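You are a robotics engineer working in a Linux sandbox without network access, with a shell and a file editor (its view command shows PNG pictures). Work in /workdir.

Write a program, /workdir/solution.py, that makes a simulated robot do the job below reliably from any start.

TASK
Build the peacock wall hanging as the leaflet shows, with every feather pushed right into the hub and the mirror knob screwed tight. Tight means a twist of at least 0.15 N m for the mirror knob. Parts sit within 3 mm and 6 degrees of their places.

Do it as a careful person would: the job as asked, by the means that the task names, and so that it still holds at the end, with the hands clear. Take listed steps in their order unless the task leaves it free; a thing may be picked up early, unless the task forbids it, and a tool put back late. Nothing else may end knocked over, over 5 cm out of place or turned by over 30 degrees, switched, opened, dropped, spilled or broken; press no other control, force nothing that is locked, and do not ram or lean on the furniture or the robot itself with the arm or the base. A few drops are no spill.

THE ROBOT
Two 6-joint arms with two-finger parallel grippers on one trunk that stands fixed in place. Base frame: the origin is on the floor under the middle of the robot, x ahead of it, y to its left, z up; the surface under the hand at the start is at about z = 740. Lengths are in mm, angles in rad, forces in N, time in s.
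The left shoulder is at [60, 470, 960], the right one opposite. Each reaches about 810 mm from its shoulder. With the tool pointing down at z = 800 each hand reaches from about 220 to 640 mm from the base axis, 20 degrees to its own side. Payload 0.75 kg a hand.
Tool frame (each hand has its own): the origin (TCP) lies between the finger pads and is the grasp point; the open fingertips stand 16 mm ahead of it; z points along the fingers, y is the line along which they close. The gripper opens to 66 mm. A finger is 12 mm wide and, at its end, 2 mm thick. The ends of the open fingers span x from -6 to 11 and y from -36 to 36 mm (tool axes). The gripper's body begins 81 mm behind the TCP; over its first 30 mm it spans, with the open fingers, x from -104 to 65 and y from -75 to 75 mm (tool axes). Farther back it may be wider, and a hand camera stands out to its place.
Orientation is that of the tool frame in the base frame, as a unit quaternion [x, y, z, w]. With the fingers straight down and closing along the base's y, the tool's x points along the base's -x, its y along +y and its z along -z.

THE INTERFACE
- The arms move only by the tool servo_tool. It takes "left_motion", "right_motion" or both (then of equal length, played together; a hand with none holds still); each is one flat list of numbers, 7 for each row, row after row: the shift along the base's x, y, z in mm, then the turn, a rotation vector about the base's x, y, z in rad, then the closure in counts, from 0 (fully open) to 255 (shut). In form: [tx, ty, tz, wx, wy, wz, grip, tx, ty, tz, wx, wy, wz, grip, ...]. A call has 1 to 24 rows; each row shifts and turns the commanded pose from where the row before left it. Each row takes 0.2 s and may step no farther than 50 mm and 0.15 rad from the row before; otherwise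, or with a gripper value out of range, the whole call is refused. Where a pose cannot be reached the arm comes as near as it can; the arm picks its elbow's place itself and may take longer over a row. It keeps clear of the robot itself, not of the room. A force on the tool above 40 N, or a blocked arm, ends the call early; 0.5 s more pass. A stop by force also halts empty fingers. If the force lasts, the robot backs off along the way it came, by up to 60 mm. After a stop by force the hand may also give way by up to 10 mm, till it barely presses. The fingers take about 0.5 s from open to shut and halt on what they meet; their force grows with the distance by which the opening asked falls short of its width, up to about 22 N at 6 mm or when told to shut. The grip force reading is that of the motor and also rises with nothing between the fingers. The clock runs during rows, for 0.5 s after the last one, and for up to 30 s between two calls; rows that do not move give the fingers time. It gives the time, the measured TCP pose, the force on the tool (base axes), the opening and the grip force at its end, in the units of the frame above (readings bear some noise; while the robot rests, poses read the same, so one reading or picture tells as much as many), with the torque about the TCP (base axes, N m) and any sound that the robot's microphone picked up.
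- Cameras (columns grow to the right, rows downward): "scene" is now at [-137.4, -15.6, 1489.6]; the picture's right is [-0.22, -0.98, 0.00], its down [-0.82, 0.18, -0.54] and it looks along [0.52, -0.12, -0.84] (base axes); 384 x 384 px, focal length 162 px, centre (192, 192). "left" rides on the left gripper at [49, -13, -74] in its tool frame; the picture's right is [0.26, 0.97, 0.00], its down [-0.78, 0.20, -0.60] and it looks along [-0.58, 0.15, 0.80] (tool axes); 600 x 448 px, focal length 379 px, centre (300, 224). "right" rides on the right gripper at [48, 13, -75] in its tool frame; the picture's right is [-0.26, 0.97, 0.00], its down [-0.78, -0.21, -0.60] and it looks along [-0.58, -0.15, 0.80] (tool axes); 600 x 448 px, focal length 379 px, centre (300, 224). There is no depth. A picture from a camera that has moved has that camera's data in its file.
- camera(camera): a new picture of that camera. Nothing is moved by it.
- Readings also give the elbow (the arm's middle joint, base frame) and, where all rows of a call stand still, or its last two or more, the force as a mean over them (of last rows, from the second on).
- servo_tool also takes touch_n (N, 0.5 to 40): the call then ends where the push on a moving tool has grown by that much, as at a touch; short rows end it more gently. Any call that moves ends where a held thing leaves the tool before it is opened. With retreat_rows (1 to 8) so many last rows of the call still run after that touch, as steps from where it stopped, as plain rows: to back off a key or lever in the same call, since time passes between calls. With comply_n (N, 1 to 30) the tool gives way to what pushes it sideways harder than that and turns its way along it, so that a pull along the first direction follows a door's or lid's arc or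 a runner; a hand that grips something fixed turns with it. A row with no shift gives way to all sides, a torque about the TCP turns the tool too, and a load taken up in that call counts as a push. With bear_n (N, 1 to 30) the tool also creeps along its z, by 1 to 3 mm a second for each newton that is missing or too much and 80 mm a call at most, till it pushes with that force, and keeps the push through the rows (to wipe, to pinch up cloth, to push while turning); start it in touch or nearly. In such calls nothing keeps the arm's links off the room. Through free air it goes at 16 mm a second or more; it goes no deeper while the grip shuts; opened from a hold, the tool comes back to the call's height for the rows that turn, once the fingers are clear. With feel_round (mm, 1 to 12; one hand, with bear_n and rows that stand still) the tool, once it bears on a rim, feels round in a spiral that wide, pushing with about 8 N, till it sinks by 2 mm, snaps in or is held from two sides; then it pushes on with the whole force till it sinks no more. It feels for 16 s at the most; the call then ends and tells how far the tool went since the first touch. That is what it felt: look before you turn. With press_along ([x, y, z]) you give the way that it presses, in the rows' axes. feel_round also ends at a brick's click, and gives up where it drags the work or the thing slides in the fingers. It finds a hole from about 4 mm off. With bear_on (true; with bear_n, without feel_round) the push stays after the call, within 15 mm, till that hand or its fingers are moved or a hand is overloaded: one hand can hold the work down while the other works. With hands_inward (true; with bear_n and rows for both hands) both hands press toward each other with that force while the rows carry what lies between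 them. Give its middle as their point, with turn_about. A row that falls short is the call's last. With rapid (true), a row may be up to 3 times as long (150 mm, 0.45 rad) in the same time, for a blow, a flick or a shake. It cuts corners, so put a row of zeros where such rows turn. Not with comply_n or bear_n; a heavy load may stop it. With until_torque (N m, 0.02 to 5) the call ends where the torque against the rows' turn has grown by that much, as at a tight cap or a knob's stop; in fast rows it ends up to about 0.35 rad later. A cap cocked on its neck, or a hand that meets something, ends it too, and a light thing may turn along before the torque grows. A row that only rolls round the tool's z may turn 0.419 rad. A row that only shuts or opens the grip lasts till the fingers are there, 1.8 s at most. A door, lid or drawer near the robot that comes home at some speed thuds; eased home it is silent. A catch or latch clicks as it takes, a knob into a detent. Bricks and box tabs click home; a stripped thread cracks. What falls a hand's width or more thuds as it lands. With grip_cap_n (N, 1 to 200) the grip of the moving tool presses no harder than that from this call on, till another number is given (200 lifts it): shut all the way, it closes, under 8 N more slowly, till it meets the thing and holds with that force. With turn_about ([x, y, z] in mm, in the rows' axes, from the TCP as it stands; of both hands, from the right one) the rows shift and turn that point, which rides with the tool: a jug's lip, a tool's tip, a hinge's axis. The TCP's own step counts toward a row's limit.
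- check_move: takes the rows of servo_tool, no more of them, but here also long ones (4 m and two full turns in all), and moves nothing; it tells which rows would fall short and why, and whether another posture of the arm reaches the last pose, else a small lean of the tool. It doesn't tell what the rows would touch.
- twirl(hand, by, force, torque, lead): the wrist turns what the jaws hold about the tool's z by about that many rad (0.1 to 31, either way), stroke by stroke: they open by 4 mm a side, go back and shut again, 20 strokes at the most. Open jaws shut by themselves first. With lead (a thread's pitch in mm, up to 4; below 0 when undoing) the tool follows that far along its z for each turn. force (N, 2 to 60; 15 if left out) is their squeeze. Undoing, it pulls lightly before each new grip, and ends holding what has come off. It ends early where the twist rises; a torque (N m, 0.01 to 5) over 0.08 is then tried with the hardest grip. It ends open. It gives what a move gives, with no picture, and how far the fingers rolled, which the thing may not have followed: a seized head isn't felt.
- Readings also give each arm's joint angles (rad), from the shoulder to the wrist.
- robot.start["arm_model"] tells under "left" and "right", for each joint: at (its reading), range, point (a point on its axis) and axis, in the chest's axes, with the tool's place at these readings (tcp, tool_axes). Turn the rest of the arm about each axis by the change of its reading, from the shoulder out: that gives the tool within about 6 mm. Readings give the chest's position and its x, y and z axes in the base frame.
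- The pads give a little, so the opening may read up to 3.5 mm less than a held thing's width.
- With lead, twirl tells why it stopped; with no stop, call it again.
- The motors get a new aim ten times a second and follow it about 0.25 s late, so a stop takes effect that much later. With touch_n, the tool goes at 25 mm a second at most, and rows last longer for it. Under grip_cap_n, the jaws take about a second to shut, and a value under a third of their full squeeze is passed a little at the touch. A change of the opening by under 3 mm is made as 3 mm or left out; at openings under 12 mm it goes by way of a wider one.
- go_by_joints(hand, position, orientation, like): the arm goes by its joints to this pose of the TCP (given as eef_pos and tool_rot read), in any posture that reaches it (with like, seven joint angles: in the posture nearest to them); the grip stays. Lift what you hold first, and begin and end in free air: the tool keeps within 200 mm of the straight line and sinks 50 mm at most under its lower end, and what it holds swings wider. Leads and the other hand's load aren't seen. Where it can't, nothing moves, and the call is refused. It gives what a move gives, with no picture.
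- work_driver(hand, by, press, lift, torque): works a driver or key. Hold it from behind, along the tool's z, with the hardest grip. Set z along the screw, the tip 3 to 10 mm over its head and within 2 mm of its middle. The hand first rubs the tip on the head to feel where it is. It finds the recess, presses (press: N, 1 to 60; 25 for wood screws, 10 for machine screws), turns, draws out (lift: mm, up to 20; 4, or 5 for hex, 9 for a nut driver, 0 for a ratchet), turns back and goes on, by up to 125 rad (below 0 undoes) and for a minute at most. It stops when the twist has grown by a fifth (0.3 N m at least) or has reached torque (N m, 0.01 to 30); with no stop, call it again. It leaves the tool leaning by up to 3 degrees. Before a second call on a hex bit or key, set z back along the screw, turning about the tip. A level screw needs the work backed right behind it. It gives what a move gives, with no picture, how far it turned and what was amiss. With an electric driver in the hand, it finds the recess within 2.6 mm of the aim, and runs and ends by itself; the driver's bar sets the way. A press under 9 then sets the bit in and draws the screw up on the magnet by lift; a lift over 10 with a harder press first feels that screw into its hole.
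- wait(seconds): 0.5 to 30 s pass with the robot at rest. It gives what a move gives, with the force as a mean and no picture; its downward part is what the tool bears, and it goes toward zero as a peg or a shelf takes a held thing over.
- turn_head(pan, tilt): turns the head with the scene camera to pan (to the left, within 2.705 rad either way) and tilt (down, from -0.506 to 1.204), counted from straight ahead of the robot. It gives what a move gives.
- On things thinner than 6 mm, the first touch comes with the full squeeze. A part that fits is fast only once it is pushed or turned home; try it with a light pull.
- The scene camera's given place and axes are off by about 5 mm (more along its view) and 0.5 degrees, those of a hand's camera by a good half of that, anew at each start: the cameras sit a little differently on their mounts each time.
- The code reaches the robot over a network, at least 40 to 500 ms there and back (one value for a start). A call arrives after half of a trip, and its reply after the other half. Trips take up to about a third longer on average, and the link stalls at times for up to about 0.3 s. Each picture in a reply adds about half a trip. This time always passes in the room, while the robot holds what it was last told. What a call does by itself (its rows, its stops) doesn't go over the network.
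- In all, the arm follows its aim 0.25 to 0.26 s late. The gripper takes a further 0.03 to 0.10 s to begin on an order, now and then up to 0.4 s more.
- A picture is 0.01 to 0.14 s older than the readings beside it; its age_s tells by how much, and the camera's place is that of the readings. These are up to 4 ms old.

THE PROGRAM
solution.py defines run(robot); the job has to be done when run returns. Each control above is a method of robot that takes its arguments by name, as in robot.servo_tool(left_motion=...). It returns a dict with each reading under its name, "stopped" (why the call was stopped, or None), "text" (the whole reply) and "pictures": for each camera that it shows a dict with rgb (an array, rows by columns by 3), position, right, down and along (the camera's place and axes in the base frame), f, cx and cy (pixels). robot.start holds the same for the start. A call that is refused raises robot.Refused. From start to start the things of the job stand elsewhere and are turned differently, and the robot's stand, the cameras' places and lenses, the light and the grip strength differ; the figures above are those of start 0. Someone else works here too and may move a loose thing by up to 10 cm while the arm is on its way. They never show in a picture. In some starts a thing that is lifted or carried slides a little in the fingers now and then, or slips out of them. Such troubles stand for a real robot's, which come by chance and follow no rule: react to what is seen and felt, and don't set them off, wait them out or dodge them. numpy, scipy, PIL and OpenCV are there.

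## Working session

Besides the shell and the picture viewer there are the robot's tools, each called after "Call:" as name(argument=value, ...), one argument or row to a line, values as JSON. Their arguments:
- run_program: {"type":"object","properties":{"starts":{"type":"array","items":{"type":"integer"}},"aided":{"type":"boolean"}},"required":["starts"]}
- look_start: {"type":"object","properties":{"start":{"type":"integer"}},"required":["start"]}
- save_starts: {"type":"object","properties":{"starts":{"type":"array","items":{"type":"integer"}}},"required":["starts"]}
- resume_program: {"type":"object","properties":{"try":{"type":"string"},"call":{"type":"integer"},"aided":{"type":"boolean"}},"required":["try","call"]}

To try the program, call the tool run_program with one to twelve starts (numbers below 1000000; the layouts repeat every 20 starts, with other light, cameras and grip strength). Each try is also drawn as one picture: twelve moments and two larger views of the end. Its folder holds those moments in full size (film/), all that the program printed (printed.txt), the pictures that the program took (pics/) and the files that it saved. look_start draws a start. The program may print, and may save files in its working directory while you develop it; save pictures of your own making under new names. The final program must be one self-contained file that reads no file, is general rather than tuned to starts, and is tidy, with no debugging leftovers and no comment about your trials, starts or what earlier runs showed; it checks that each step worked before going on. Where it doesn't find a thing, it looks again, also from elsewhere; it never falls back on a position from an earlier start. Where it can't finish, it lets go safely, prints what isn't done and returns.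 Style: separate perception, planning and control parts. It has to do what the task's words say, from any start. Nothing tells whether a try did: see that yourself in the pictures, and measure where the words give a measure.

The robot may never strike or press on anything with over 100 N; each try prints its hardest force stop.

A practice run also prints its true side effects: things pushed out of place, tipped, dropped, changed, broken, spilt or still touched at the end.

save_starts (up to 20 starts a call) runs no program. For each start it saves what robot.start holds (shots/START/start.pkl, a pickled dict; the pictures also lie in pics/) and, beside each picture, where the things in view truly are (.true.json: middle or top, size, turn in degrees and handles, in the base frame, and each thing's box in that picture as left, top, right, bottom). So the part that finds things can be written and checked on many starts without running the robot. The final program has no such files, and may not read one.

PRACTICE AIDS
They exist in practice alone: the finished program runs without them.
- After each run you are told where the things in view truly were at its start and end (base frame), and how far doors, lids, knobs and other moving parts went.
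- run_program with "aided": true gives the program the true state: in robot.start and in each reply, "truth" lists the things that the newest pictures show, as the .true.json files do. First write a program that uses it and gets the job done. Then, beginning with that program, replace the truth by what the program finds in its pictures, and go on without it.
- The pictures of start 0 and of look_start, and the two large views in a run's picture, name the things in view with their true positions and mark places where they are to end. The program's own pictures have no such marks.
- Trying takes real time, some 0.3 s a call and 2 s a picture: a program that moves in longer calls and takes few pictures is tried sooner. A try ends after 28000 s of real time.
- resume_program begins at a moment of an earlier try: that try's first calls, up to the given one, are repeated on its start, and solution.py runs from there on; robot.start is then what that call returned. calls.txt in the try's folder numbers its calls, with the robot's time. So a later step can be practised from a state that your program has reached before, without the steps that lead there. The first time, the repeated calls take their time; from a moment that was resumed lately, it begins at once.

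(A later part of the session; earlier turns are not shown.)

Call:
run_program(
  starts=[7719,8806,8807,8810,8812,8815,8816,8818,8801,8803,8813,8809],
  aided=true,
)

```text
start 7719: the program ran to its end; ended at 1423 s after 730 calls; force stops 0; side effects: none; picture: runs/066_start7719/film.png
truly, at the start (base frame, mm): peacock board middle [496.0, -16.0, 766.0], turned -6.0 degrees; long feather middle [367.0, 312.0, 750.0], turned -87.0 degrees; short feather middle [381.0, -281.0, 750.0], turned 3.0 degrees; long feather middle [425.0, 315.0, 750.0], turned -87.0 degrees; short feather middle [384.0, -340.0, 750.0], turned 162.0 degrees; long feather middle [483.0, 319.0, 750.0], turned -87.0 degrees; short feather middle [387.0, -393.0, 750.0], turned 3.0 degrees; long feather middle [541.0, 322.0, 750.0], turned -87.0 degrees; short feather middle [391.0, -449.0, 750.0], turned 3.0 degrees; long feather middle [742.0, 288.0, 745.0], turned 136.0 degrees; peacock wing middle [494.0, -309.0, 750.0], turned -87.0 degrees; peacock wing middle [584.0, -255.0, 750.0], turned -162.0 degrees; peacock body middle [566.0, -422.0, 750.0], turned -87.0 degrees; mirror knob middle [464.0, -426.0, 752.0], turned -87.0 degrees; long feather tray middle [483.0, 318.0, 746.0], turned -87.0 degrees; peacock piece tray middle [486.0, -359.0, 746.0], turned -87.0 degrees
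truly, at the end (base frame, mm): peacock board middle [406.0, -87.0, 766.0], turned -6.0 degrees; long feather middle [320.0, -108.0, 755.0], turned 164.0 degrees; long feather middle [461.0, -71.0, 755.0], turned 46.0 degrees; long feather middle [411.0, -47.0, 755.0], turned 83.0 degrees; short feather middle [386.0, -69.0, 755.0], turned 103.0 degrees; long feather middle [354.0, -61.0, 755.0], turned 123.0 degrees; short feather middle [350.0, -94.0, 755.0], turned 143.0 degrees; long feather middle [486.0, -125.0, 755.0], turned 4.0 degrees; peacock wing middle [369.0, -145.0, 770.0], turned -6.0 degrees; peacock wing middle [431.0, -152.0, 770.0], turned -6.0 degrees; peacock body middle [404.0, -117.0, 780.0], turned -6.0 degrees; mirror knob middle [400.0, -143.0, 792.0], turned -106.0 degrees; peacock piece tray middle [486.0, -358.0, 746.0], turned -87.0 degrees; long feather tray middle [483.0, 318.0, 746.0], turned -87.0 degrees
 730/175 The peacock is built, and its knob is tight.
{'alias 223 276': 1, 'ghost left wing': 1, 'alias 0 4': 1, 'approach': 1} moves 22 [730, 175] real 2245 cpu 110

start 8806: the program ran to its end; ended at 1030 s after 481 calls; force stops 0; side effects: none; picture: runs/066_start8806/film.png
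truly, at the start (base frame, mm): peacock board middle [502.0, 119.0, 766.0], turned -164.0 degrees; long feather middle [365.0, 491.0, 750.0], turned -98.0 degrees; short feather middle [403.0, -134.0, 750.0], turned -2.0 degrees; long feather middle [422.0, 483.0, 750.0], turned -98.0 degrees; short feather middle [400.0, -190.0, 750.0], turned -2.0 degrees; long feather middle [479.0, 475.0, 750.0], turned -98.0 degrees; short feather middle [398.0, -246.0, 750.0], turned -2.0 degrees; long feather middle [537.0, 467.0, 750.0], turned -98.0 degrees; short feather middle [396.0, -302.0, 750.0], turned -2.0 degrees; long feather middle [707.0, 431.0, 745.0], turned 45.0 degrees; peacock wing middle [489.0, -127.0, 750.0], turned -64.0 degrees; peacock wing middle [573.0, -210.0, 750.0], turned 80.0 degrees; peacock body middle [573.0, -292.0, 750.0], turned -92.0 degrees; peacock piece tray middle [499.0, -222.0, 746.0], turned -92.0 degrees; long feather tray middle [479.0, 475.0, 746.0], turned -98.0 degrees
truly, at the end (base frame, mm): peacock board middle [426.0, 149.0, 766.0], turned -159.0 degrees; long feather middle [382.0, 111.0, 755.0], turned -109.0 degrees; long feather middle [441.0, 112.0, 755.0], turned -68.0 degrees; long feather middle [337.0, 147.0, 755.0], turned -149.0 degrees; long feather middle [749.0, 377.0, 745.0], turned 52.0 degrees; peacock wing middle [490.0, -127.0, 750.0], turned -64.0 degrees; peacock wing middle [573.0, -210.0, 750.0], turned 80.0 degrees; peacock body middle [573.0, -292.0, 750.0], turned -92.0 degrees; long feather tray middle [479.0, 475.0, 746.0], turned -98.0 degrees; peacock piece tray middle [499.0, -222.0, 746.0], turned -92.0 degrees
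 435/130 the fingers missed the long feather
 450/137 nothing in reach would help
 456/140 nothing in reach would help
 462/143 nothing in reach would help
 468/146 nothing in reach would help
 474/149 nothing in reach would help
 480/152 nothing in reach would help
 480/152 Giving up: the same step has failed again and again
 481/152 Not done: the long feathers, the wings, the body, the mirror knob,
{'ghost long feather': 1, 'refit short feather': 1} moves 22 [481, 152] real 1068 cpu 219

start 8807: the program ran to its end; ended at 1580 s after 862 calls; force stops 0; side effects: none; picture: runs/066_start8807/film.png
truly, at the start (base frame, mm): peacock board middle [492.0, -14.0, 766.0], turned 173.0 degrees; long feather middle [370.0, 341.0, 750.0], turned -96.0 degrees; short feather middle [411.0, -282.0, 750.0], turned -3.0 degrees; long feather middle [428.0, 336.0, 750.0], turned -96.0 degrees; short feather middle [408.0, -338.0, 750.0], turned -3.0 degrees; long feather middle [486.0, 330.0, 750.0], turned -96.0 degrees; short feather middle [405.0, -394.0, 750.0], turned -3.0 degrees; long feather middle [543.0, 324.0, 750.0], turned -96.0 degrees; short feather middle [402.0, -450.0, 750.0], turned -3.0 degrees; long feather middle [719.0, 305.0, 745.0], turned -126.0 degrees; peacock wing middle [494.0, -283.0, 750.0], turned 159.0 degrees; peacock wing middle [588.0, -279.0, 750.0], turned -116.0 degrees; peacock body middle [579.0, -443.0, 750.0], turned -93.0 degrees; mirror knob middle [477.0, -436.0, 752.0], turned -93.0 degrees; peacock piece tray middle [507.0, -371.0, 746.0], turned -93.0 degrees; long feather tray middle [486.0, 330.0, 746.0], turned -96.0 degrees
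truly, at the end (base frame, mm): peacock board middle [401.0, -9.0, 766.0], turned -179.0 degrees; long feather middle [457.0, -29.0, 755.0], turned -49.0 degrees; short feather middle [345.0, 1.0, 755.0], turned -147.0 degrees; long feather middle [485.0, 22.0, 755.0], turned -9.0 degrees; short feather middle [424.0, -25.0, 755.0], turned -69.0 degrees; long feather middle [318.0, 18.0, 755.0], turned -167.0 degrees; short feather middle [381.0, -25.0, 755.0], turned -107.0 degrees; long feather middle [348.0, -31.0, 755.0], turned -128.0 degrees; short feather middle [457.0, 4.0, 755.0], turned -30.0 degrees; long feather middle [403.0, -50.0, 755.0], turned -89.0 degrees; peacock wing middle [431.0, 53.0, 770.0], turned -179.0 degrees; peacock wing middle [369.0, 52.0, 770.0], turned -179.0 degrees; peacock body middle [400.0, 21.0, 780.0], turned -179.0 degrees; mirror knob middle [400.0, 48.0, 792.0], turned -90.0 degrees; peacock piece tray middle [507.0, -371.0, 746.0], turned -93.0 degrees; long feather tray middle [486.0, 330.0, 746.0], turned -96.0 degrees
 331/116 the fingers did not get round the long feather
 468/157 the seat is out of reach with this grasp
 862/224 The peacock is built, and its knob is tight.
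{'ghost right wing': 2, 'press short feather': 1, 'alias 0 4': 1, 'press left wing': 1, 'approach': 1, 'press right wing': 1, 'refit body': 1} moves 26 [862, 224] real 2286 cpu 153

start 8810: the program ran to its end; ended at 1473 s after 859 calls; force stops 0; side effects: none; picture: runs/066_start8810/film.png
truly, at the start (base frame, mm): peacock board middle [421.0, -4.0, 766.0], turned 162.0 degrees; long feather middle [299.0, 315.0, 750.0], turned -87.0 degrees; short feather middle [329.0, -242.0, 750.0], turned 167.0 degrees; long feather middle [357.0, 318.0, 750.0], turned -87.0 degrees; short feather middle [341.0, -319.0, 750.0], turned -3.0 degrees; long feather middle [414.0, 321.0, 750.0], turned -87.0 degrees; short feather middle [338.0, -375.0, 750.0], turned -3.0 degrees; long feather middle [472.0, 324.0, 750.0], turned -87.0 degrees; short feather middle [336.0, -431.0, 750.0], turned -3.0 degrees; long feather middle [671.0, 310.0, 745.0], turned -130.0 degrees; peacock wing middle [434.0, -290.0, 750.0], turned -73.0 degrees; peacock wing middle [527.0, -267.0, 750.0], turned 23.0 degrees; peacock body middle [513.0, -422.0, 750.0], turned -93.0 degrees; mirror knob middle [411.0, -417.0, 752.0], turned -93.0 degrees; long feather tray middle [414.0, 321.0, 746.0], turned -87.0 degrees; peacock piece tray middle [440.0, -352.0, 746.0], turned -93.0 degrees
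truly, at the end (base frame, mm): peacock board middle [350.0, 39.0, 766.0], turned 173.0 degrees; long feather middle [344.0, -1.0, 755.0], turned -97.0 degrees; short feather middle [406.0, 44.0, 755.0], turned -38.0 degrees; long feather middle [293.0, 25.0, 755.0], turned -137.0 degrees; short feather middle [370.0, 20.0, 755.0], turned -76.0 degrees; long feather middle [270.0, 79.0, 755.0], turned -177.0 degrees; short feather middle [327.0, 26.0, 755.0], turned -116.0 degrees; long feather middle [437.0, 58.0, 755.0], turned -17.0 degrees; short feather middle [296.0, 58.0, 755.0], turned -156.0 degrees; long feather middle [401.0, 12.0, 755.0], turned -57.0 degrees; peacock wing middle [388.0, 96.0, 770.0], turned 173.0 degrees; peacock wing middle [326.0, 104.0, 770.0], turned 174.0 degrees; peacock body middle [352.0, 69.0, 780.0], turned 173.0 degrees; mirror knob middle [357.0, 95.0, 792.0], turned -98.0 degrees; peacock piece tray middle [440.0, -352.0, 746.0], turned -93.0 degrees; long feather tray middle [414.0, 321.0, 746.0], turned -87.0 degrees
 415/123 the left wing does not go in
 859/208 The peacock is built, and its knob is tight.
{'press short feather': 1, 'alias 0 1': 1, 'enter left wing': 5, 'press right wing': 2, 'approach': 2, 'refit short feather': 1, 'refit long feather': 3} moves 25 [859, 208] real 2383 cpu 106

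start 8812: the program ran to its end; ended at 1465 s after 788 calls; force stops 0; side effects: none; picture: runs/066_start8812/film.png
truly, at the start (base frame, mm): peacock board middle [510.0, -46.0, 766.0], turned -169.0 degrees; long feather middle [364.0, 259.0, 750.0], turned -86.0 degrees; short feather middle [410.0, -251.0, 750.0], turned 164.0 degrees; long feather middle [422.0, 263.0, 750.0], turned -86.0 degrees; short feather middle [395.0, -316.0, 750.0], turned 158.0 degrees; long feather middle [480.0, 267.0, 750.0], turned -86.0 degrees; short feather middle [406.0, -385.0, 750.0], turned -5.0 degrees; long feather middle [537.0, 271.0, 750.0], turned -86.0 degrees; short feather middle [401.0, -440.0, 750.0], turned -5.0 degrees; long feather middle [736.0, 340.0, 745.0], turned -136.0 degrees; peacock wing middle [477.0, -317.0, 750.0], turned -4.0 degrees; peacock wing middle [602.0, -361.0, 750.0], turned -171.0 degrees; peacock body middle [578.0, -439.0, 750.0], turned -95.0 degrees; mirror knob middle [476.0, -429.0, 752.0], turned -95.0 degrees; long feather tray middle [480.0, 267.0, 746.0], turned -86.0 degrees; peacock piece tray middle [508.0, -365.0, 746.0], turned -95.0 degrees
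truly, at the end (base frame, mm): peacock board middle [381.0, -79.0, 766.0], turned -161.0 degrees; long feather middle [292.0, -77.0, 755.0], turned -152.0 degrees; long feather middle [394.0, -117.0, 755.0], turned -71.0 degrees; long feather middle [451.0, -24.0, 755.0], turned 8.0 degrees; long feather middle [336.0, -116.0, 755.0], turned -111.0 degrees; long feather middle [439.0, -80.0, 755.0], turned -31.0 degrees; peacock wing middle [391.0, -10.0, 770.0], turned -162.0 degrees; peacock wing middle [331.0, -30.0, 770.0], turned -162.0 degrees; peacock body middle [370.0, -51.0, 780.0], turned -162.0 degrees; mirror knob middle [363.0, -25.0, 792.0], turned -114.0 degrees; peacock piece tray middle [508.0, -365.0, 746.0], turned -95.0 degrees; long feather tray middle [480.0, 267.0, 746.0], turned -86.0 degrees
 272/086 the long feather is not where it was
 788/191 The peacock is built, and its knob is tight.
{'approach': 2, 'press short feather': 2, 'alias 0 6': 1, 'alias 0 1': 2, 'ghost body': 1} moves 25 [788, 191] real 2233 cpu 125

start 8815: the program ran to its end; ended at 1413 s after 751 calls; force stops 0; side effects: none; picture: runs/066_start8815/film.png
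truly, at the start (base frame, mm): peacock board middle [455.0, 67.0, 766.0], turned -90.0 degrees; long feather middle [346.0, 400.0, 750.0], turned -91.0 degrees; short feather middle [381.0, -195.0, 750.0], turned 29.0 degrees; long feather middle [404.0, 399.0, 750.0], turned -91.0 degrees; short feather middle [397.0, -244.0, 750.0], turned 2.0 degrees; long feather middle [462.0, 397.0, 750.0], turned -91.0 degrees; short feather middle [399.0, -300.0, 750.0], turned 2.0 degrees; long feather middle [520.0, 396.0, 750.0], turned -91.0 degrees; short feather middle [400.0, -356.0, 750.0], turned 2.0 degrees; long feather middle [687.0, 409.0, 745.0], turned -85.0 degrees; peacock wing middle [478.0, -218.0, 750.0], turned 29.0 degrees; peacock wing middle [562.0, -178.0, 750.0], turned 70.0 degrees; peacock body middle [576.0, -335.0, 750.0], turned -88.0 degrees; long feather tray middle [462.0, 397.0, 746.0], turned -91.0 degrees; peacock piece tray middle [498.0, -269.0, 746.0], turned -88.0 degrees
truly, at the end (base frame, mm): peacock board middle [361.0, 30.0, 766.0], turned -91.0 degrees; long feather middle [402.0, 29.0, 755.0], turned -1.0 degrees; short feather middle [377.0, 7.0, 755.0], turned -22.0 degrees; long feather middle [381.0, 86.0, 755.0], turned 41.0 degrees; short feather middle [377.0, 52.0, 755.0], turned 19.0 degrees; long feather middle [380.0, -25.0, 755.0], turned -41.0 degrees; short feather middle [347.0, -26.0, 755.0], turned -63.0 degrees; long feather middle [332.0, 114.0, 755.0], turned 79.0 degrees; short feather middle [348.0, 86.0, 755.0], turned 61.0 degrees; long feather middle [330.0, -53.0, 755.0], turned -81.0 degrees; peacock wing middle [300.0, 62.0, 770.0], turned -91.0 degrees; peacock wing middle [299.0, 0.0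, 770.0], turned -90.0 degrees; peacock body middle [331.0, 29.0, 780.0], turned -91.0 degrees; mirror knob middle [304.0, 31.0, 792.0], turned -108.0 degrees; long feather tray middle [462.0, 397.0, 746.0], turned -91.0 degrees; peacock piece tray middle [498.0, -270.0, 746.0], turned -88.0 degrees
 102/037 the short feather is not where it was
 743/184 the fingers did not get round the long feather
 751/187 The peacock is built, and its knob is tight.
{'press right wing': 2, 'refit long feather': 2} moves 21 [751, 187] real 2141 cpu 102

start 8816: the program ran to its end; ended at 1486 s after 829 calls; force stops 0; side effects: none; picture: runs/066_start8816/film.png
truly, at the start (base frame, mm): peacock board middle [504.0, 96.0, 766.0], turned 170.0 degrees; long feather middle [379.0, 388.0, 750.0], turned -90.0 degrees; short feather middle [395.0, -176.0, 750.0], turned 3.0 degrees; long feather middle [437.0, 388.0, 750.0], turned -90.0 degrees; short feather middle [398.0, -231.0, 750.0], turned 3.0 degrees; long feather middle [495.0, 387.0, 750.0], turned -90.0 degrees; short feather middle [401.0, -287.0, 750.0], turned 3.0 degrees; long feather middle [553.0, 387.0, 750.0], turned -90.0 degrees; short feather middle [405.0, -343.0, 750.0], turned 3.0 degrees; long feather middle [704.0, 461.0, 745.0], turned -130.0 degrees; peacock wing middle [513.0, -243.0, 750.0], turned 122.0 degrees; peacock wing middle [596.0, -201.0, 750.0], turned -87.0 degrees; peacock body middle [580.0, -316.0, 750.0], turned -87.0 degrees; long feather tray middle [495.0, 387.0, 746.0], turned -90.0 degrees; peacock piece tray middle [500.0, -254.0, 746.0], turned -87.0 degrees
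truly, at the end (base frame, mm): peacock board middle [393.0, -14.0, 766.0], turned 161.0 degrees; long feather middle [324.0, 42.0, 755.0], turned 171.0 degrees; short feather middle [450.0, -20.0, 755.0], turned -49.0 degrees; long feather middle [482.0, -12.0, 755.0], turned -28.0 degrees; short feather middle [409.0, -36.0, 755.0], turned -89.0 degrees; long feather middle [335.0, -15.0, 755.0], turned -149.0 degrees; short feather middle [368.0, -21.0, 755.0], turned -128.0 degrees; long feather middle [381.0, -52.0, 755.0], turned -109.0 degrees; short feather middle [345.0, 16.0, 755.0], turned -168.0 degrees; long feather middle [438.0, -51.0, 755.0], turned -69.0 degrees; peacock wing middle [443.0, 35.0, 770.0], turned 161.0 degrees; peacock wing middle [384.0, 55.0, 770.0], turned 161.0 degrees; peacock body middle [402.0, 15.0, 780.0], turned 161.0 degrees; mirror knob middle [412.0, 40.0, 792.0], turned -125.0 degrees; long feather tray middle [495.0, 387.0, 746.0], turned -90.0 degrees; peacock piece tray middle [500.0, -254.0, 746.0], turned -87.0 degrees
 477/147 the body is not where it was
 829/194 The peacock is built, and its knob is tight.
{'ghost short feather': 1, 'approach': 1, 'alias 0 1': 1, 'alias 0 2': 1, 'press left wing': 1} moves 27 [829, 194] real 2332 cpu 131

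start 8818: the program ran to its end; ended at 2395 s after 1133 calls; force stops 0; side effects: none; picture: runs/066_start8818/film.png
truly, at the start (base frame, mm): peacock board middle [472.0, -3.0, 766.0], turned -94.0 degrees; long feather middle [371.0, 335.0, 750.0], turned -87.0 degrees; short feather middle [396.0, -218.0, 750.0], turned -1.0 degrees; long feather middle [429.0, 338.0, 750.0], turned -87.0 degrees; short feather middle [395.0, -274.0, 750.0], turned -1.0 degrees; long feather middle [487.0, 340.0, 750.0], turned -87.0 degrees; short feather middle [394.0, -330.0, 750.0], turned -1.0 degrees; long feather middle [545.0, 343.0, 750.0], turned -87.0 degrees; short feather middle [393.0, -386.0, 750.0], turned -1.0 degrees; long feather middle [698.0, 411.0, 745.0], turned -101.0 degrees; peacock wing middle [503.0, -218.0, 750.0], turned -14.0 degrees; peacock wing middle [594.0, -258.0, 750.0], turned -91.0 degrees; peacock body middle [570.0, -372.0, 750.0], turned -91.0 degrees; mirror knob middle [467.0, -369.0, 752.0], turned -91.0 degrees; peacock piece tray middle [494.0, -303.0, 746.0], turned -91.0 degrees
truly, at the end (base frame, mm): peacock board middle [371.0, -150.0, 776.0], turned -71.0 degrees; long feather middle [373.0, -93.0, 760.0], turned 59.0 degrees; short feather middle [341.0, -101.0, 761.0], turned 80.0 degrees; long feather middle [441.0, -269.0, 772.0], turned 179.0 degrees; short feather middle [393.0, -166.0, 765.0], turned 0.0 degrees; long feather middle [301.0, -65.0, 758.0], turned 108.0 degrees; short feather middle [378.0, -207.0, 768.0], turned -39.0 degrees; long feather middle [411.0, -138.0, 763.0], turned 18.0 degrees; short feather middle [379.0, -125.0, 762.0], turned 40.0 degrees; long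 feather middle [373.0, -172.0, 781.0], turned 164.0 degrees; peacock wing middle [507.0, -229.0, 750.0], turned -11.0 degrees; peacock wing middle [600.0, -263.0, 750.0], turned -88.0 degrees; peacock body middle [581.0, -378.0, 750.0], turned -88.0 degrees; mirror knob middle [479.0, -380.0, 752.0], turned -88.0 degrees; long feather tray middle [487.0, 340.0, 746.0], turned -87.0 degrees; peacock piece tray middle [503.0, -314.0, 746.0], turned -88.0 degrees
2/115 the long feather does not show in the fingers
 443/131 the fingers missed the long feather
 455/134 the fingers missed the long feather
 542/156 stopped in row 4 (right hand): the held thing left the tool; the c
1008/225 stopped in row 4 (right hand): the held thing left the tool; the c
1131/243 too many moves have come to nothing
1132/243 too many moves have come to nothing
1132/243 too many moves have come to nothing
1132/243 too many moves have come to nothing
1132/243 too many moves have come to nothing
1132/243 too many moves have come to nothing
1132/243 Giving up: the same step has failed again and again
1133/243 Not done: the long feathers, the wings, the body, the mirror knob,
{'ghost short feather': 1, 'alias 0 4': 1, 'alias 0 2': 1, 'approach': 2, 'alias 45 61': 1} moves 53 [1133, 243] real 2682 cpu 270

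start 8801: the program ran to its end; ended at 1209 s after 739 calls; force stops 0; side effects: none; picture: runs/066_start8801/film.png
truly, at the start (base frame, mm): peacock board middle [417.0, -65.0, 766.0], turned -177.0 degrees; long feather middle [285.0, 269.0, 750.0], turned -72.0 degrees; long feather middle [340.0, 287.0, 750.0], turned -72.0 degrees; short feather middle [305.0, -359.0, 750.0], turned 47.0 degrees; long feather middle [395.0, 305.0, 750.0], turned -72.0 degrees; short feather middle [312.0, -415.0, 750.0], turned 12.0 degrees; long feather middle [451.0, 323.0, 750.0], turned -72.0 degrees; short feather middle [323.0, -470.0, 750.0], turned 12.0 degrees; long feather middle [512.0, 367.0, 750.0], turned -66.0 degrees; peacock wing middle [394.0, -359.0, 750.0], turned 31.0 degrees; peacock wing middle [490.0, -320.0, 750.0], turned 155.0 degrees; peacock body middle [492.0, -417.0, 750.0], turned -78.0 degrees; mirror knob middle [392.0, -437.0, 752.0], turned -78.0 degrees; peacock piece tray middle [404.0, -367.0, 746.0], turned -78.0 degrees; long feather tray middle [395.0, 305.0, 746.0], turned -72.0 degrees
truly, at the end (base frame, mm): peacock board middle [376.0, -71.0, 766.0], turned -175.0 degrees; long feather middle [379.0, -111.0, 755.0], turned -86.0 degrees; long feather middle [290.0, -49.0, 755.0], turned -165.0 degrees; short feather middle [320.0, -63.0, 755.0], turned -146.0 degrees; long feather middle [324.0, -96.0, 755.0], turned -125.0 degrees; long feather middle [433.0, -87.0, 755.0], turned -45.0 degrees; long feather middle [458.0, -35.0, 755.0], turned -6.0 degrees; peacock wing middle [402.0, -7.0, 770.0], turned -175.0 degrees; peacock wing middle [340.0, -12.0, 770.0], turned -175.0 degrees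; peacock body middle [373.0, -41.0, 780.0], turned -175.0 degrees; mirror knob middle [372.0, -15.0, 792.0], turned -74.0 degrees; peacock piece tray middle [404.0, -367.0, 746.0], turned -78.0 degrees; long feather tray middle [395.0, 305.0, 746.0], turned -72.0 degrees
 739/177 The peacock is built, and its knob is tight.
{'enter short feather': 1, 'press long feather': 1, 'alias 0 8': 1, 'enter long feather': 1, 'refit long feather': 2} moves 20 [739, 177] real 1960 cpu 80

start 8803: the program ran to its end; ended at 1485 s after 759 calls; force stops 0; side effects: none; picture: runs/066_start8803/film.png
truly, at the start (base frame, mm): peacock board middle [481.0, 7.0, 766.0], turned 5.0 degrees; long feather middle [369.0, 314.0, 750.0], turned -82.0 degrees; short feather middle [400.0, -266.0, 750.0], turned 0.0 degrees; long feather middle [427.0, 322.0, 750.0], turned -82.0 degrees; short feather middle [400.0, -322.0, 750.0], turned 0.0 degrees; long feather middle [484.0, 330.0, 750.0], turned -82.0 degrees; short feather middle [400.0, -378.0, 750.0], turned 0.0 degrees; long feather middle [542.0, 338.0, 750.0], turned -82.0 degrees; short feather middle [400.0, -434.0, 750.0], turned 0.0 degrees; long feather middle [599.0, 346.0, 750.0], turned -82.0 degrees; peacock wing middle [487.0, -268.0, 750.0], turned -176.0 degrees; peacock wing middle [599.0, -303.0, 750.0], turned -90.0 degrees; peacock body middle [577.0, -417.0, 750.0], turned -90.0 degrees; mirror knob middle [474.0, -416.0, 752.0], turned -90.0 degrees; peacock piece tray middle [500.0, -350.0, 746.0], turned -90.0 degrees; long feather tray middle [484.0, 330.0, 746.0], turned -82.0 degrees
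truly, at the end (base frame, mm): peacock board middle [380.0, -53.0, 766.0], turned 0.0 degrees; long feather middle [435.0, -32.0, 755.0], turned 52.0 degrees; short feather middle [436.0, -65.0, 755.0], turned 31.0 degrees; long feather middle [380.0, -13.0, 755.0], turned 90.0 degrees; short feather middle [359.0, -37.0, 755.0], turned 110.0 degrees; long feather middle [326.0, -31.0, 755.0], turned 128.0 degrees; short feather middle [325.0, -65.0, 755.0], turned 149.0 degrees; long feather middle [297.0, -83.0, 755.0], turned 170.0 degrees; short feather middle [402.0, -36.0, 755.0], turned 72.0 degrees; long feather middle [464.0, -82.0, 755.0], turned 11.0 degrees; peacock wing middle [349.0, -115.0, 770.0], turned -1.0 degrees; peacock wing middle [411.0, -115.0, 770.0], turned 0.0 degrees; peacock body middle [381.0, -83.0, 780.0], turned -1.0 degrees; mirror knob middle [380.0, -110.0, 792.0], turned -89.0 degrees; long feather tray middle [484.0, 330.0, 746.0], turned -82.0 degrees; peacock piece tray middle [500.0, -350.0, 746.0], turned -90.0 degrees
  37/016 the board is not where it was
 509/169 the fingers did not get round the long feather
 759/188 The peacock is built, and its knob is tight.
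{'approach': 1, 'alias 0 1': 1, 'enter body': 1, 'refit short feather': 2, 'refit long feather': 3} moves 23 [759, 188] real 2339 cpu 113

start 8813: the program ran to its end; ended at 1201 s after 712 calls; force stops 0; side effects: none; picture: runs/066_start8813/film.png
truly, at the start (base frame, mm): peacock board middle [379.0, -107.0, 766.0], turned -166.0 degrees; long feather middle [259.0, 271.0, 750.0], turned -98.0 degrees; short feather middle [312.0, -330.0, 750.0], turned 151.0 degrees; long feather middle [317.0, 264.0, 750.0], turned -98.0 degrees; short feather middle [292.0, -383.0, 750.0], turned 2.0 degrees; long feather middle [374.0, 256.0, 750.0], turned -98.0 degrees; short feather middle [294.0, -439.0, 750.0], turned 2.0 degrees; long feather middle [432.0, 248.0, 750.0], turned -98.0 degrees; short feather middle [296.0, -495.0, 750.0], turned 2.0 degrees; long feather middle [489.0, 241.0, 750.0], turned -98.0 degrees; peacock wing middle [407.0, -320.0, 750.0], turned 2.0 degrees; peacock wing middle [480.0, -405.0, 750.0], turned -74.0 degrees; peacock body middle [472.0, -472.0, 750.0], turned -88.0 degrees; mirror knob middle [369.0, -475.0, 752.0], turned -88.0 degrees; peacock piece tray middle [393.0, -408.0, 746.0], turned -88.0 degrees; long feather tray middle [374.0, 256.0, 746.0], turned -98.0 degrees
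truly, at the end (base frame, mm): peacock board middle [384.0, -71.0, 766.0], turned -165.0 degrees; long feather middle [395.0, -110.0, 755.0], turned -75.0 degrees; short feather middle [328.0, -73.0, 755.0], turned -136.0 degrees; long feather middle [296.0, -63.0, 755.0], turned -155.0 degrees; long feather middle [337.0, -104.0, 755.0], turned -115.0 degrees; short feather middle [367.0, -91.0, 755.0], turned -96.0 degrees; long feather middle [442.0, -76.0, 755.0], turned -35.0 degrees; long feather middle [458.0, -21.0, 755.0], turned 5.0 degrees; peacock wing middle [399.0, -3.0, 770.0], turned -165.0 degrees; peacock wing middle [339.0, -19.0, 770.0], turned -165.0 degrees; peacock body middle [376.0, -42.0, 780.0], turned -166.0 degrees; mirror knob middle [370.0, -16.0, 792.0], turned -93.0 degrees; peacock piece tray middle [393.0, -408.0, 746.0], turned -88.0 degrees; long feather tray middle [374.0, 256.0, 746.0], turned -98.0 degrees
 422/131 the body is not where it was
 712/170 The peacock is built, and its knob is tight.
{'alias 0 7': 1, 'enter right wing': 1} moves 19 [712, 170] real 1891 cpu 77

start 8809: the program ran to its end; ended at 1245 s after 693 calls; force stops 0; side effects: none; picture: runs/066_start8809/film.png
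truly, at the start (base frame, mm): peacock board middle [397.0, -26.0, 766.0], turned 168.0 degrees; long feather middle [276.0, 405.0, 750.0], turned -98.0 degrees; short feather middle [291.0, -228.0, 750.0], turned 169.0 degrees; long feather middle [334.0, 398.0, 750.0], turned -98.0 degrees; short feather middle [282.0, -275.0, 750.0], turned 0.0 degrees; long feather middle [391.0, 390.0, 750.0], turned -98.0 degrees; short feather middle [282.0, -331.0, 750.0], turned 0.0 degrees; long feather middle [449.0, 382.0, 750.0], turned -98.0 degrees; short feather middle [283.0, -387.0, 750.0], turned 0.0 degrees; long feather middle [634.0, 363.0, 745.0], turned -101.0 degrees; peacock wing middle [407.0, -301.0, 750.0], turned 90.0 degrees; peacock wing middle [473.0, -227.0, 750.0], turned 83.0 degrees; peacock body middle [459.0, -369.0, 750.0], turned -90.0 degrees; mirror knob middle [357.0, -368.0, 752.0], turned -90.0 degrees; long feather tray middle [391.0, 390.0, 746.0], turned -98.0 degrees; peacock piece tray middle [382.0, -302.0, 746.0], turned -90.0 degrees
truly, at the end (base frame, mm): peacock board middle [359.0, -38.0, 766.0], turned 167.0 degrees; long feather middle [351.0, -78.0, 755.0], turned -102.0 degrees; short feather middle [335.0, -49.0, 755.0], turned -120.0 degrees; long feather middle [301.0, -46.0, 755.0], turned -142.0 degrees; short feather middle [416.0, -37.0, 755.0], turned -41.0 degrees; long feather middle [447.0, -27.0, 755.0], turned -23.0 degrees; short feather middle [377.0, -58.0, 755.0], turned -82.0 degrees; long feather middle [283.0, 9.0, 755.0], turned 178.0 degrees; short feather middle [307.0, -14.0, 755.0], turned -162.0 degrees; long feather middle [408.0, -70.0, 755.0], turned -63.0 degrees; peacock wing middle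 [403.0, 15.0, 770.0], turned 167.0 degrees; peacock wing middle [342.0, 29.0, 770.0], turned 167.0 degrees; peacock body middle [364.0, -8.0, 780.0], turned 167.0 degrees; mirror knob middle [371.0, 17.0, 792.0], turned -146.0 degrees; long feather tray middle [391.0, 390.0, 746.0], turned -98.0 degrees; peacock piece tray middle [382.0, -302.0, 746.0], turned -90.0 degrees
  95/034 the short feather is not where it was
 693/164 The peacock is built, and its knob is tight.
{} moves 18 [693, 164] real 2046 cpu 86
```

```bash
cd /workdir; python3 dev/ver.py $(ls runs | grep ^066); cat dev/lg.sh; grep -v "fit \|follow\|tray \|route\|carry\|in hand\|check \|sight\|review\|  grip\|  down" runs/066_start8806/log.txt | cut -c1-190 | awk '$1+0>=380' | head -70
```

```text
066_start7719 tilt 0 seen 13 missing [] max 2.2 mm 2 deg
066_start8801 tilt 0 seen 13 missing [] max 1.9 mm 2 deg
066_start8803 tilt 0 seen 13 missing [] max 2.0 mm 2 deg
066_start8806 tilt 0 seen 11 missing [7, 12] max 496.2 mm 121 deg
066_start8807 tilt 0 seen 13 missing [] max 2.2 mm 2 deg
066_start8809 tilt 0 seen 13 missing [] max 1.8 mm 3 deg
066_start8810 tilt 0 seen 13 missing [] max 1.3 mm 1 deg
066_start8812 tilt 0 seen 13 missing [] max 1.9 mm 2 deg
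066_start8813 tilt 0 seen 13 missing [] max 1.5 mm 1 deg
066_start8815 tilt 0 seen 13 missing [] max 2.0 mm 2 deg
066_start8816 tilt 0 seen 13 missing [] max 1.0 mm 1 deg
066_start8818 tilt 32 seen 11 missing [8, 10] max 323.8 mm 175 deg
#!/bin/bash
# lg.sh run from to [grep -v pattern]
awk -v a=$2 -v b=$3 -F/ '/^ *[0-9]+\/[0-9]+ /{on=($1+0>=a && $1+0<=b)} on' runs/$1/log.txt | grep -Ev "${4:-      fit|    route|    follow|    tray}" | grep -E "^ *[0-9]+/" | sed 's/np.float[0-9]*//g; s/\.0,/,/g; s/\.0\]/]/g; s/ feather/F/g; s/  */ /g' | cut -c1-${5:-170}
 402/120 MOVE left long feather [429.7 533.7 745.2 | -0.0 -0.0 -98.3] w30 lean(0 -0) cost 0.0 seat 6 
 405/121     observe [('long feather', [422.0, 480.0, 756.0], -98)]
 427/128 MOVE left long feather [671.2 390.3 740.2 | 0.0 0.0 45.1] w7 lean(10 -12) cost 9.1 [586.3 367.0 745.0 | 0.0 0.0 90.0] 
 430/129     observe []
 435/130 PRINT Setback: the fingers missed the long feather
 442/133   EXAMINED long feather area 1011 tilt 8 [711.4 333.4 745.3 | 6.5 5.0 49.5] 5.0 741.0
 444/134     observe [('long feather', [751.0, 374.0, 750.0], 52)]
 444/134   board cost inf [(np.float64(0.1), [0.0, 20.0]), (np.float64(1.2), [0.0, -20.0])]
 448/136 resurvey 0.88 [474.3 470.2 740.0 | 0.0 0.0 -8.0] [481.1 473.2 739.7 | 0.0 0.0 -8.3]
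 448/136 resurvey 0.91 [489.3 -229.8 740.0 | 0.0 0.0 -2.0] [498.9 -225.6 739.3 | 0.0 0.0 -2.2]
 450/137     observe [('long feather', [750.0, 373.0, 750.0], 52)]
 450/137   board cost inf [(np.float64(0.1), [0.0, 20.0]), (np.float64(1.2), [0.0, -20.0])]
 450/137 PRINT Setback: nothing in reach would help
 450/137   board cost inf [(np.float64(0.1), [0.0, 20.0]), (np.float64(1.2), [0.0, -20.0])]
 454/139 resurvey 0.89 [474.3 470.2 740.0 | 0.0 0.0 -8.0] [480.5 473.0 739.8 | 0.0 0.0 -8.3]
 454/139 resurvey 0.91 [489.3 -229.8 740.0 | 0.0 0.0 -2.0] [498.9 -225.6 739.3 | 0.0 0.0 -2.2]
 456/140     observe [('long feather', [751.0, 373.0, 750.0], 52)]
 456/140   board cost inf [(np.float64(0.1), [0.0, 20.0]), (np.float64(1.2), [0.0, -20.0])]
 456/140 PRINT Setback: nothing in reach would help
 456/140   board cost inf [(np.float64(0.1), [0.0, 20.0]), (np.float64(1.2), [0.0, -20.0])]
 460/142 resurvey 0.88 [474.3 470.2 740.0 | 0.0 0.0 -8.0] [481.1 472.6 739.8 | 0.0 0.0 -8.2]
 460/142 resurvey 0.91 [489.3 -229.8 740.0 | 0.0 0.0 -2.0] [498.9 -225.6 739.3 | 0.0 0.0 -2.2]
 462/143     observe [('long feather', [750.0, 372.0, 750.0], 52)]
 462/143   board cost inf [(np.float64(0.1), [0.0, 20.0]), (np.float64(1.2), [0.0, -20.0])]
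 462/143 PRINT Setback: nothing in reach would help
 462/143   board cost inf [(np.float64(0.1), [0.0, 20.0]), (np.float64(1.2), [0.0, -20.0])]
 466/145 resurvey 0.88 [474.3 470.2 740.0 | 0.0 0.0 -8.0] [479.9 472.0 739.7 | 0.0 0.0 -8.3]
 466/145 resurvey 0.91 [489.3 -229.8 740.0 | 0.0 0.0 -2.0] [498.9 -225.6 739.3 | 0.0 0.0 -2.2]
 468/146     observe [('long feather', [750.0, 372.0, 750.0], 52)]
 468/146   board cost inf [(np.float64(0.1), [0.0, 20.0]), (np.float64(1.2), [0.0, -20.0])]
 468/146 PRINT Setback: nothing in reach would help
 468/146   board cost inf [(np.float64(0.1), [0.0, 20.0]), (np.float64(1.2), [0.0, -20.0])]
 472/148 resurvey 0.88 [474.3 470.2 740.0 | 0.0 0.0 -8.0] [480.5 472.4 739.7 | 0.0 0.0 -8.4]
 472/148 resurvey 0.91 [489.3 -229.8 740.0 | 0.0 0.0 -2.0] [498.9 -225.6 739.3 | 0.0 0.0 -2.2]
 474/149     observe [('long feather', [750.0, 374.0, 750.0], 52)]
 474/149   board cost inf [(np.float64(0.1), [0.0, 20.0]), (np.float64(1.2), [0.0, -20.0])]
 474/149 PRINT Setback: nothing in reach would help
 474/149   board cost inf [(np.float64(0.1), [0.0, 20.0]), (np.float64(1.2), [0.0, -20.0])]
 478/151 resurvey 0.88 [474.3 470.2 740.0 | 0.0 0.0 -8.0] [480.0 473.5 739.7 | 0.0 0.0 -8.2]
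 478/151 resurvey 0.91 [489.3 -229.8 740.0 | 0.0 0.0 -2.0] [498.9 -225.6 739.3 | 0.0 0.0 -2.2]
 480/152     observe [('long feather', [750.0, 374.0, 750.0], 52)]
 480/152   board cost inf [(np.float64(0.1), [0.0, 20.0]), (np.float64(1.2), [0.0, -20.0])]
 480/152 PRINT Setback: nothing in reach would help
 480/152 PRINT Giving up: the same step has failed again and again
 481/152 PRINT Not done: the long feathers, the wings, the body, the mirror knob, tightening the knob.
```

```bash
cd /workdir && grep "MOVE\|PRINT\|RETRY\|EXAM\|release\|dragged" runs/066_start8818/log.txt | cut -c1-170 | head -90
```

```text
  23/010 RETRY ghost short feather RETRY 53 76 0.61 [371.1 -225.1 745.0 | 0.0 0.0 12.6] [ 6. 14.]
  30/013 MOVE right board [431.4 1.8 751.1 | -0.0 -0.0 -93.7] w6 lean(-9 3) cost 0.4 [381.4 21.8 751.1 | -0.0 -0.0 -93.7] 
  44/016   dragged [380.7 20.6 750.9 | -0.0 -0.0 -94.2]
  44/016 MOVE left board [380.7 20.6 750.9 | -0.0 -0.0 -94.2] w6 lean(0 0) cost 0.0 [340.7 40.6 750.9 | -0.0 -0.0 -94.2] 
  58/019   dragged [338.9 44.6 750.8 | -0.0 -0.0 -92.9]
  58/019 MOVE right short feather [367.4 -326.8 744.9 | 0.0 0.0 -1.1] w24 lean(0 -0) cost 0.0 seat 0 
  83/027 MOVE right short feather [367.5 -271.1 744.9 | 0.0 0.0 -0.8] w24 lean(20 -0) cost 4.0 seat 1 
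 107/035 MOVE right short feather [368.6 -213.7 745.0 | 0.0 0.0 -1.1] w24 lean(0 0) cost 4.0 [307.1 -87.7 750.0 | 0.0 0.0 60.0] 
 120/039   release [307.2 -89.0 750.7 | -0.3 0.2 59.8] [0.3 -1.2 -0.0 | -0.3 0.0 -0.2]
 123/039 MOVE left short feather [307.2 -89.0 750.0 | 0.0 0.0 59.8] w24 lean(0 -0) cost 0.0 seat 3 
 148/047 MOVE right short feather [365.0 -383.1 745.4 | 0.0 0.0 -1.2] w24 lean(0 0) cost 4.0 [307.1 -87.7 750.0 | 0.0 0.0 60.0] 
 163/051   release [307.3 -87.5 750.4 | 0.1 -0.1 59.9] [0.4 0.1 0.1 | 0.1 -0.0 -0.1]
 166/051 MOVE left short feather [307.3 -87.5 750.0 | 0.0 0.0 59.9] w24 lean(0 -0) cost 0.0 seat 2 
 193/060 MOVE left long feather [372.8 389.0 744.9 | 0.0 0.0 -87.6] w30 lean(0 -0) cost 0.0 seat 7 
 218/068 MOVE left long feather [488.6 394.8 745.1 | 0.0 0.0 -87.6] w30 lean(0 -0) cost 0.0 seat 8 
 243/076 MOVE left long feather [547.0 398.2 745.2 | 0.0 0.0 -87.4] w30 lean(10 -0) cost 1.1 seat 6 
 258/080 PRINT Setback: the seat is out of reach with this grasp
 266/082   release [503.9 37.6 741.2 | -0.1 0.1 90.2] [0.5 0.6 0.5 | -0.1 0.0 0.2]
 269/082 MOVE left long feather [503.9 37.6 740.0 | 0.0 0.0 90.2] w30 lean(10 -2) cost 1.6 seat 6 
 284/087 RETRY alias 0 4
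 294/090 MOVE left long feather [438.0 392.8 744.7 | -0.0 -0.0 -91.9] w30 lean(20 -0) cost 3.1 seat 5 
 311/095 RETRY alias 0 2
 321/098 MOVE left long feather [714.0 464.8 740.1 | -0.0 -0.0 -100.8] w7 lean(0 24) cost 10.3 [399.0 -86.5 750.0 | 0.0 0.0 150.0] 
 340/102   release [403.2 -90.8 765.7 | -1.3 1.4 150.4] [3.9 -4.0 14.5 | -1.3 -0.7 0.4]
 343/102 MOVE right long feather [403.2 -90.8 750.0 | 0.0 0.0 150.4] w30 lean(0 -0) cost 0.0 seat 4 
 347/103 RETRY approach
 347/103 MOVE right long feather [369.2 -64.3 743.0 | 0.0 0.0 -28.4] w30 lean(0 -0) cost 0.0 seat 4 
 358/107 RETRY alias 45 61
 360/108 PRINT Setback: the board does not show
 366/110   release [329.8 -113.5 750.9 | 0.6 -0.3 -0.1] [-0.4 6.0 11.0 | 0.6 -0.3 -0.1]
 369/110 MOVE right long feather [329.8 -113.5 740.0 | 0.0 0.0 -0.1] w30 lean(-10 -0) cost 0.4 seat 4 
 382/115 PRINT Setback: the long feather does not show in the fingers
 389/117   release [308.1 -155.7 742.1 | 2.1 -22.6 18.4] [-0.6 1.7 1.7 | 0.2 -0.1 -0.1]
 392/117 MOVE right long feather [308.1 -155.7 740.0 | 0.0 0.0 18.6] w30 lean(-0 -0) cost 0.5 seat 4 
 394/118 RETRY approach
 404/122   EXAMINED long feather area 717 tilt 0 [302.7 -153.4 763.6 | -0.4 -0.1 16.1] 0.0 764.0
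 404/122 MOVE right long feather [302.7 -153.4 763.6 | -0.4 -0.1 16.1] w30 lean(-0 -0) cost 0.7 [367.2 -176.5 740.0 | 0.0 0.0 30.0] TUMBLED
 413/122   release [368.0 -175.8 747.4 | 0.1 -0.4 30.0] [0.7 0.6 6.5 | 0.2 -0.3 -0.0]
 424/125   EXAMINED long feather area 1030 tilt 134 [404.7 -69.2 792.1 | -91.8 -114.2 -51.6] 73.0 784.0
 430/128   EXAMINED long feather area 832 tilt 160 [354.4 -5.9 822.8 | 73.0 143.8 13.4] 24.0 790.0
 438/131   EXAMINED long feather area 786 tilt 167 [370.8 -12.3 771.3 | 158.0 58.9 -10.0] 20.0 742.0
 438/131 MOVE left long feather [370.8 -12.3 771.3 | 158.0 58.9 -10.0] w7 lean(40 0) cost 13.9 [459.0 296.5 745.0 | -0.0 -0.0 -150.0] TUMBLED
 443/131 PRINT Setback: the fingers missed the long feather
 450/134   EXAMINED long feather area 746 tilt 154 [376.4 8.9 788.0 | 136.8 69.9 -2.4] 28.0 752.0
 450/134 MOVE left long feather [376.4 8.9 788.0 | 136.8 69.9 -2.4] w7 lean(44 0) cost 4.8 [487.2 93.5 740.0 | 0.0 0.0 30.0] TUMBLED
 455/134 PRINT Setback: the fingers missed the long feather
 464/138   EXAMINED long feather area 656 tilt 161 [382.2 44.0 798.1 | 141.3 84.8 -18.3] 33.0 756.0
 471/141   EXAMINED long feather area 2418 tilt 149 [392.9 -53.6 799.2 | -38.6 -152.8 -35.4] 45.0 790.0
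 479/144   EXAMINED long feather area 566 tilt 2 [312.6 -141.4 756.0 | 1.9 0.1 54.3] 2.0 756.0
 479/144 MOVE right long feather [312.6 -141.4 756.0 | 1.9 0.1 54.3] w30 lean(-1 -0) cost 0.6 [367.2 -176.5 740.0 | 0.0 0.0 30.0] TUMBLED
 488/144   release [367.2 -175.7 749.9 | 0.1 -1.0 30.1] [-0.2 1.1 9.2 | -0.0 -0.3 0.1]
 499/147   EXAMINED long feather area 932 tilt 92 [398.2 -216.0 766.1 | 44.5 110.0 111.0] 33.0 763.0
 506/150   EXAMINED long feather area 896 tilt 3 [380.0 -196.2 753.4 | 1.9 -2.2 -17.2] 4.0 753.0
 513/153   EXAMINED long feather area 922 tilt 1 [379.9 -196.0 755.1 | -0.8 0.0 -17.4] 0.0 755.0
 513/153 MOVE right long feather [379.9 -196.0 755.1 | -0.8 0.0 -17.4] w30 lean(-0 -0) cost 0.7 [496.1 -270.0 745.0 | 0.0 0.0 180.0] TUMBLED
 524/153   release [497.1 -271.2 753.6 | -0.2 -0.2 179.9] [0.9 -1.1 6.8 | 0.1 -0.3 -0.1]
 535/156   EXAMINED long feather area 1262 tilt 2 [499.0 -266.4 756.6 | 3.2 -1.3 179.7] 4.0 757.0
 535/156 MOVE right long feather [499.0 -266.4 756.6 | 3.2 -1.3 179.7] w30 lean(-2 -0) cost 0.7 [496.1 -270.0 745.0 | 0.0 0.0 180.0] TUMBLED
 542/156 PRINT Setback: stopped in row 4 (right hand): the held thing left the tool; the commanded pose is now the measured one
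 551/159   EXAMINED long feather area 1306 tilt 2 [495.7 -259.2 756.6 | -2.6 0.2 -179.6] 3.0 757.0
 551/159 MOVE right long feather [495.7 -259.2 756.6 | -2.6 0.2 -179.6] w30 lean(-2 -0) cost 0.7 [496.1 -270.0 745.0 | 0.0 0.0 180.0] TUMBLED
 561/159   release [495.4 -271.1 751.5 | -3.0 -0.4 -179.8] [-0.7 -1.3 5.8 | -0.3 0.2 0.2]
 572/162   EXAMINED long feather area 1215 tilt 3 [496.9 -264.9 757.1 | -2.8 -2.9 -179.1] 4.0 757.0
 572/162 MOVE right long feather [496.9 -264.9 757.1 | -2.8 -2.9 -179.1] w30 lean(-2 -0) cost 0.7 [496.1 -270.0 745.0 | 0.0 0.0 180.0] TUMBLED
 582/162   release [497.4 -270.6 752.2 | -2.5 -0.2 -179.9] [1.3 -0.7 5.9 | -0.1 -0.2 0.1]
 593/165   EXAMINED long feather area 1155 tilt 2 [497.3 -272.2 757.0 | 2.6 -1.7 177.2] 3.0 757.0
 593/165 MOVE right long feather [497.3 -272.2 757.0 | 2.6 -1.7 177.2] w30 lean(-2 -0) cost 0.7 [496.1 -270.0 745.0 | 0.0 0.0 180.0] TUMBLED
 602/165   release [498.7 -271.0 751.9 | -1.7 0.1 -179.9] [2.4 -1.1 5.0 | 0.1 -0.6 0.1]
 613/168   EXAMINED long feather area 1152 tilt 3 [499.7 -263.3 755.8 | -4.0 -2.5 -176.5] 5.0 756.0
 613/168 MOVE right long feather [499.7 -263.3 755.8 | -4.0 -2.5 -176.5] w30 lean(-3 -0) cost 0.7 [496.1 -270.0 745.0 | 0.0 0.0 180.0] TUMBLED
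 623/168   release [495.6 -270.8 748.8 | 4.7 -0.1 179.7] [-0.4 -0.4 3.4 | 0.1 0.4 -0.3]
 634/171   EXAMINED long feather area 1139 tilt 2 [497.3 -267.8 757.0 | 2.3 -2.3 178.8] 3.0 757.0
 634/171 MOVE right long feather [497.3 -267.8 757.0 | 2.3 -2.3 178.8] w30 lean(-1 -0) cost 0.7 [496.1 -270.0 745.0 | 0.0 0.0 180.0] TUMBLED
 643/171   release [497.5 -271.1 751.1 | -2.3 -0.3 -179.8] [1.4 -1.3 5.1 | -0.2 -0.0 0.2]
 654/174   EXAMINED long feather area 1229 tilt 3 [496.9 -264.7 756.1 | -3.6 -2.4 -177.4] 4.0 756.0
 654/174 MOVE right long feather [496.9 -264.7 756.1 | -3.6 -2.4 -177.4] w30 lean(-2 -0) cost 0.7 [496.1 -270.0 745.0 | 0.0 0.0 180.0] TUMBLED
 664/174   release [497.4 -271.3 750.2 | -3.4 -0.4 -179.8] [1.3 -1.6 3.9 | -0.3 -0.2 0.2]
 675/177   EXAMINED long feather area 1205 tilt 4 [497.4 -271.2 757.1 | 3.0 5.1 178.2] 4.0 757.0
 675/177 MOVE right long feather [497.4 -271.2 757.1 | 3.0 5.1 178.2] w30 lean(-2 -0) cost 0.7 [496.1 -270.0 745.0 | 0.0 0.0 180.0] TUMBLED
 684/177   release [496.4 -269.4 750.6 | -2.9 -0.0 -179.8] [0.3 0.3 4.5 | -0.0 -0.1 0.2]
 695/180   EXAMINED long feather area 1257 tilt 2 [497.0 -269.5 756.8 | 2.3 2.0 177.7] 3.0 757.0
 695/180 MOVE right long feather [497.0 -269.5 756.8 | 2.3 2.0 177.7] w30 lean(-1 -0) cost 0.7 [496.1 -270.0 745.0 | 0.0 0.0 180.0] TUMBLED
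 704/180   release [496.4 -271.7 750.9 | 2.4 -0.2 179.7] [0.3 -1.3 5.0 | 0.1 0.1 -0.2]
 715/183   EXAMINED long feather area 1167 tilt 3 [497.3 -269.0 757.0 | 2.8 4.3 179.7] 4.0 757.0
 715/183 MOVE right long feather [497.3 -269.0 757.0 | 2.8 4.3 179.7] w30 lean(-2 -0) cost 0.7 [496.1 -270.0 745.0 | 0.0 0.0 180.0] TUMBLED
 724/183   release [496.7 -270.9 751.8 | -2.5 0.1 -179.9] [0.6 -1.0 5.6 | 0.1 -0.1 0.1]
 735/186   EXAMINED long feather area 1116 tilt 11 [497.2 -267.8 758.1 | -1.3 -16.6 -178.5] 6.0 757.0
 735/186 MOVE right long feather [497.2 -267.8 758.1 | -1.3 -16.6 -178.5] w30 lean(-1 -0) cost 0.6 [496.1 -270.0 745.0 | 0.0 0.0 180.0] TUMBLED
 745/186   release [497.9 -269.3 752.6 | -1.0 -0.1 -179.8] [1.7 0.3 6.1 | -0.0 -0.3 0.2]
 756/189   EXAMINED long feather area 1139 tilt 1 [498.0 -271.3 757.0 | 1.7 -0.8 176.9] 2.0 757.0
```

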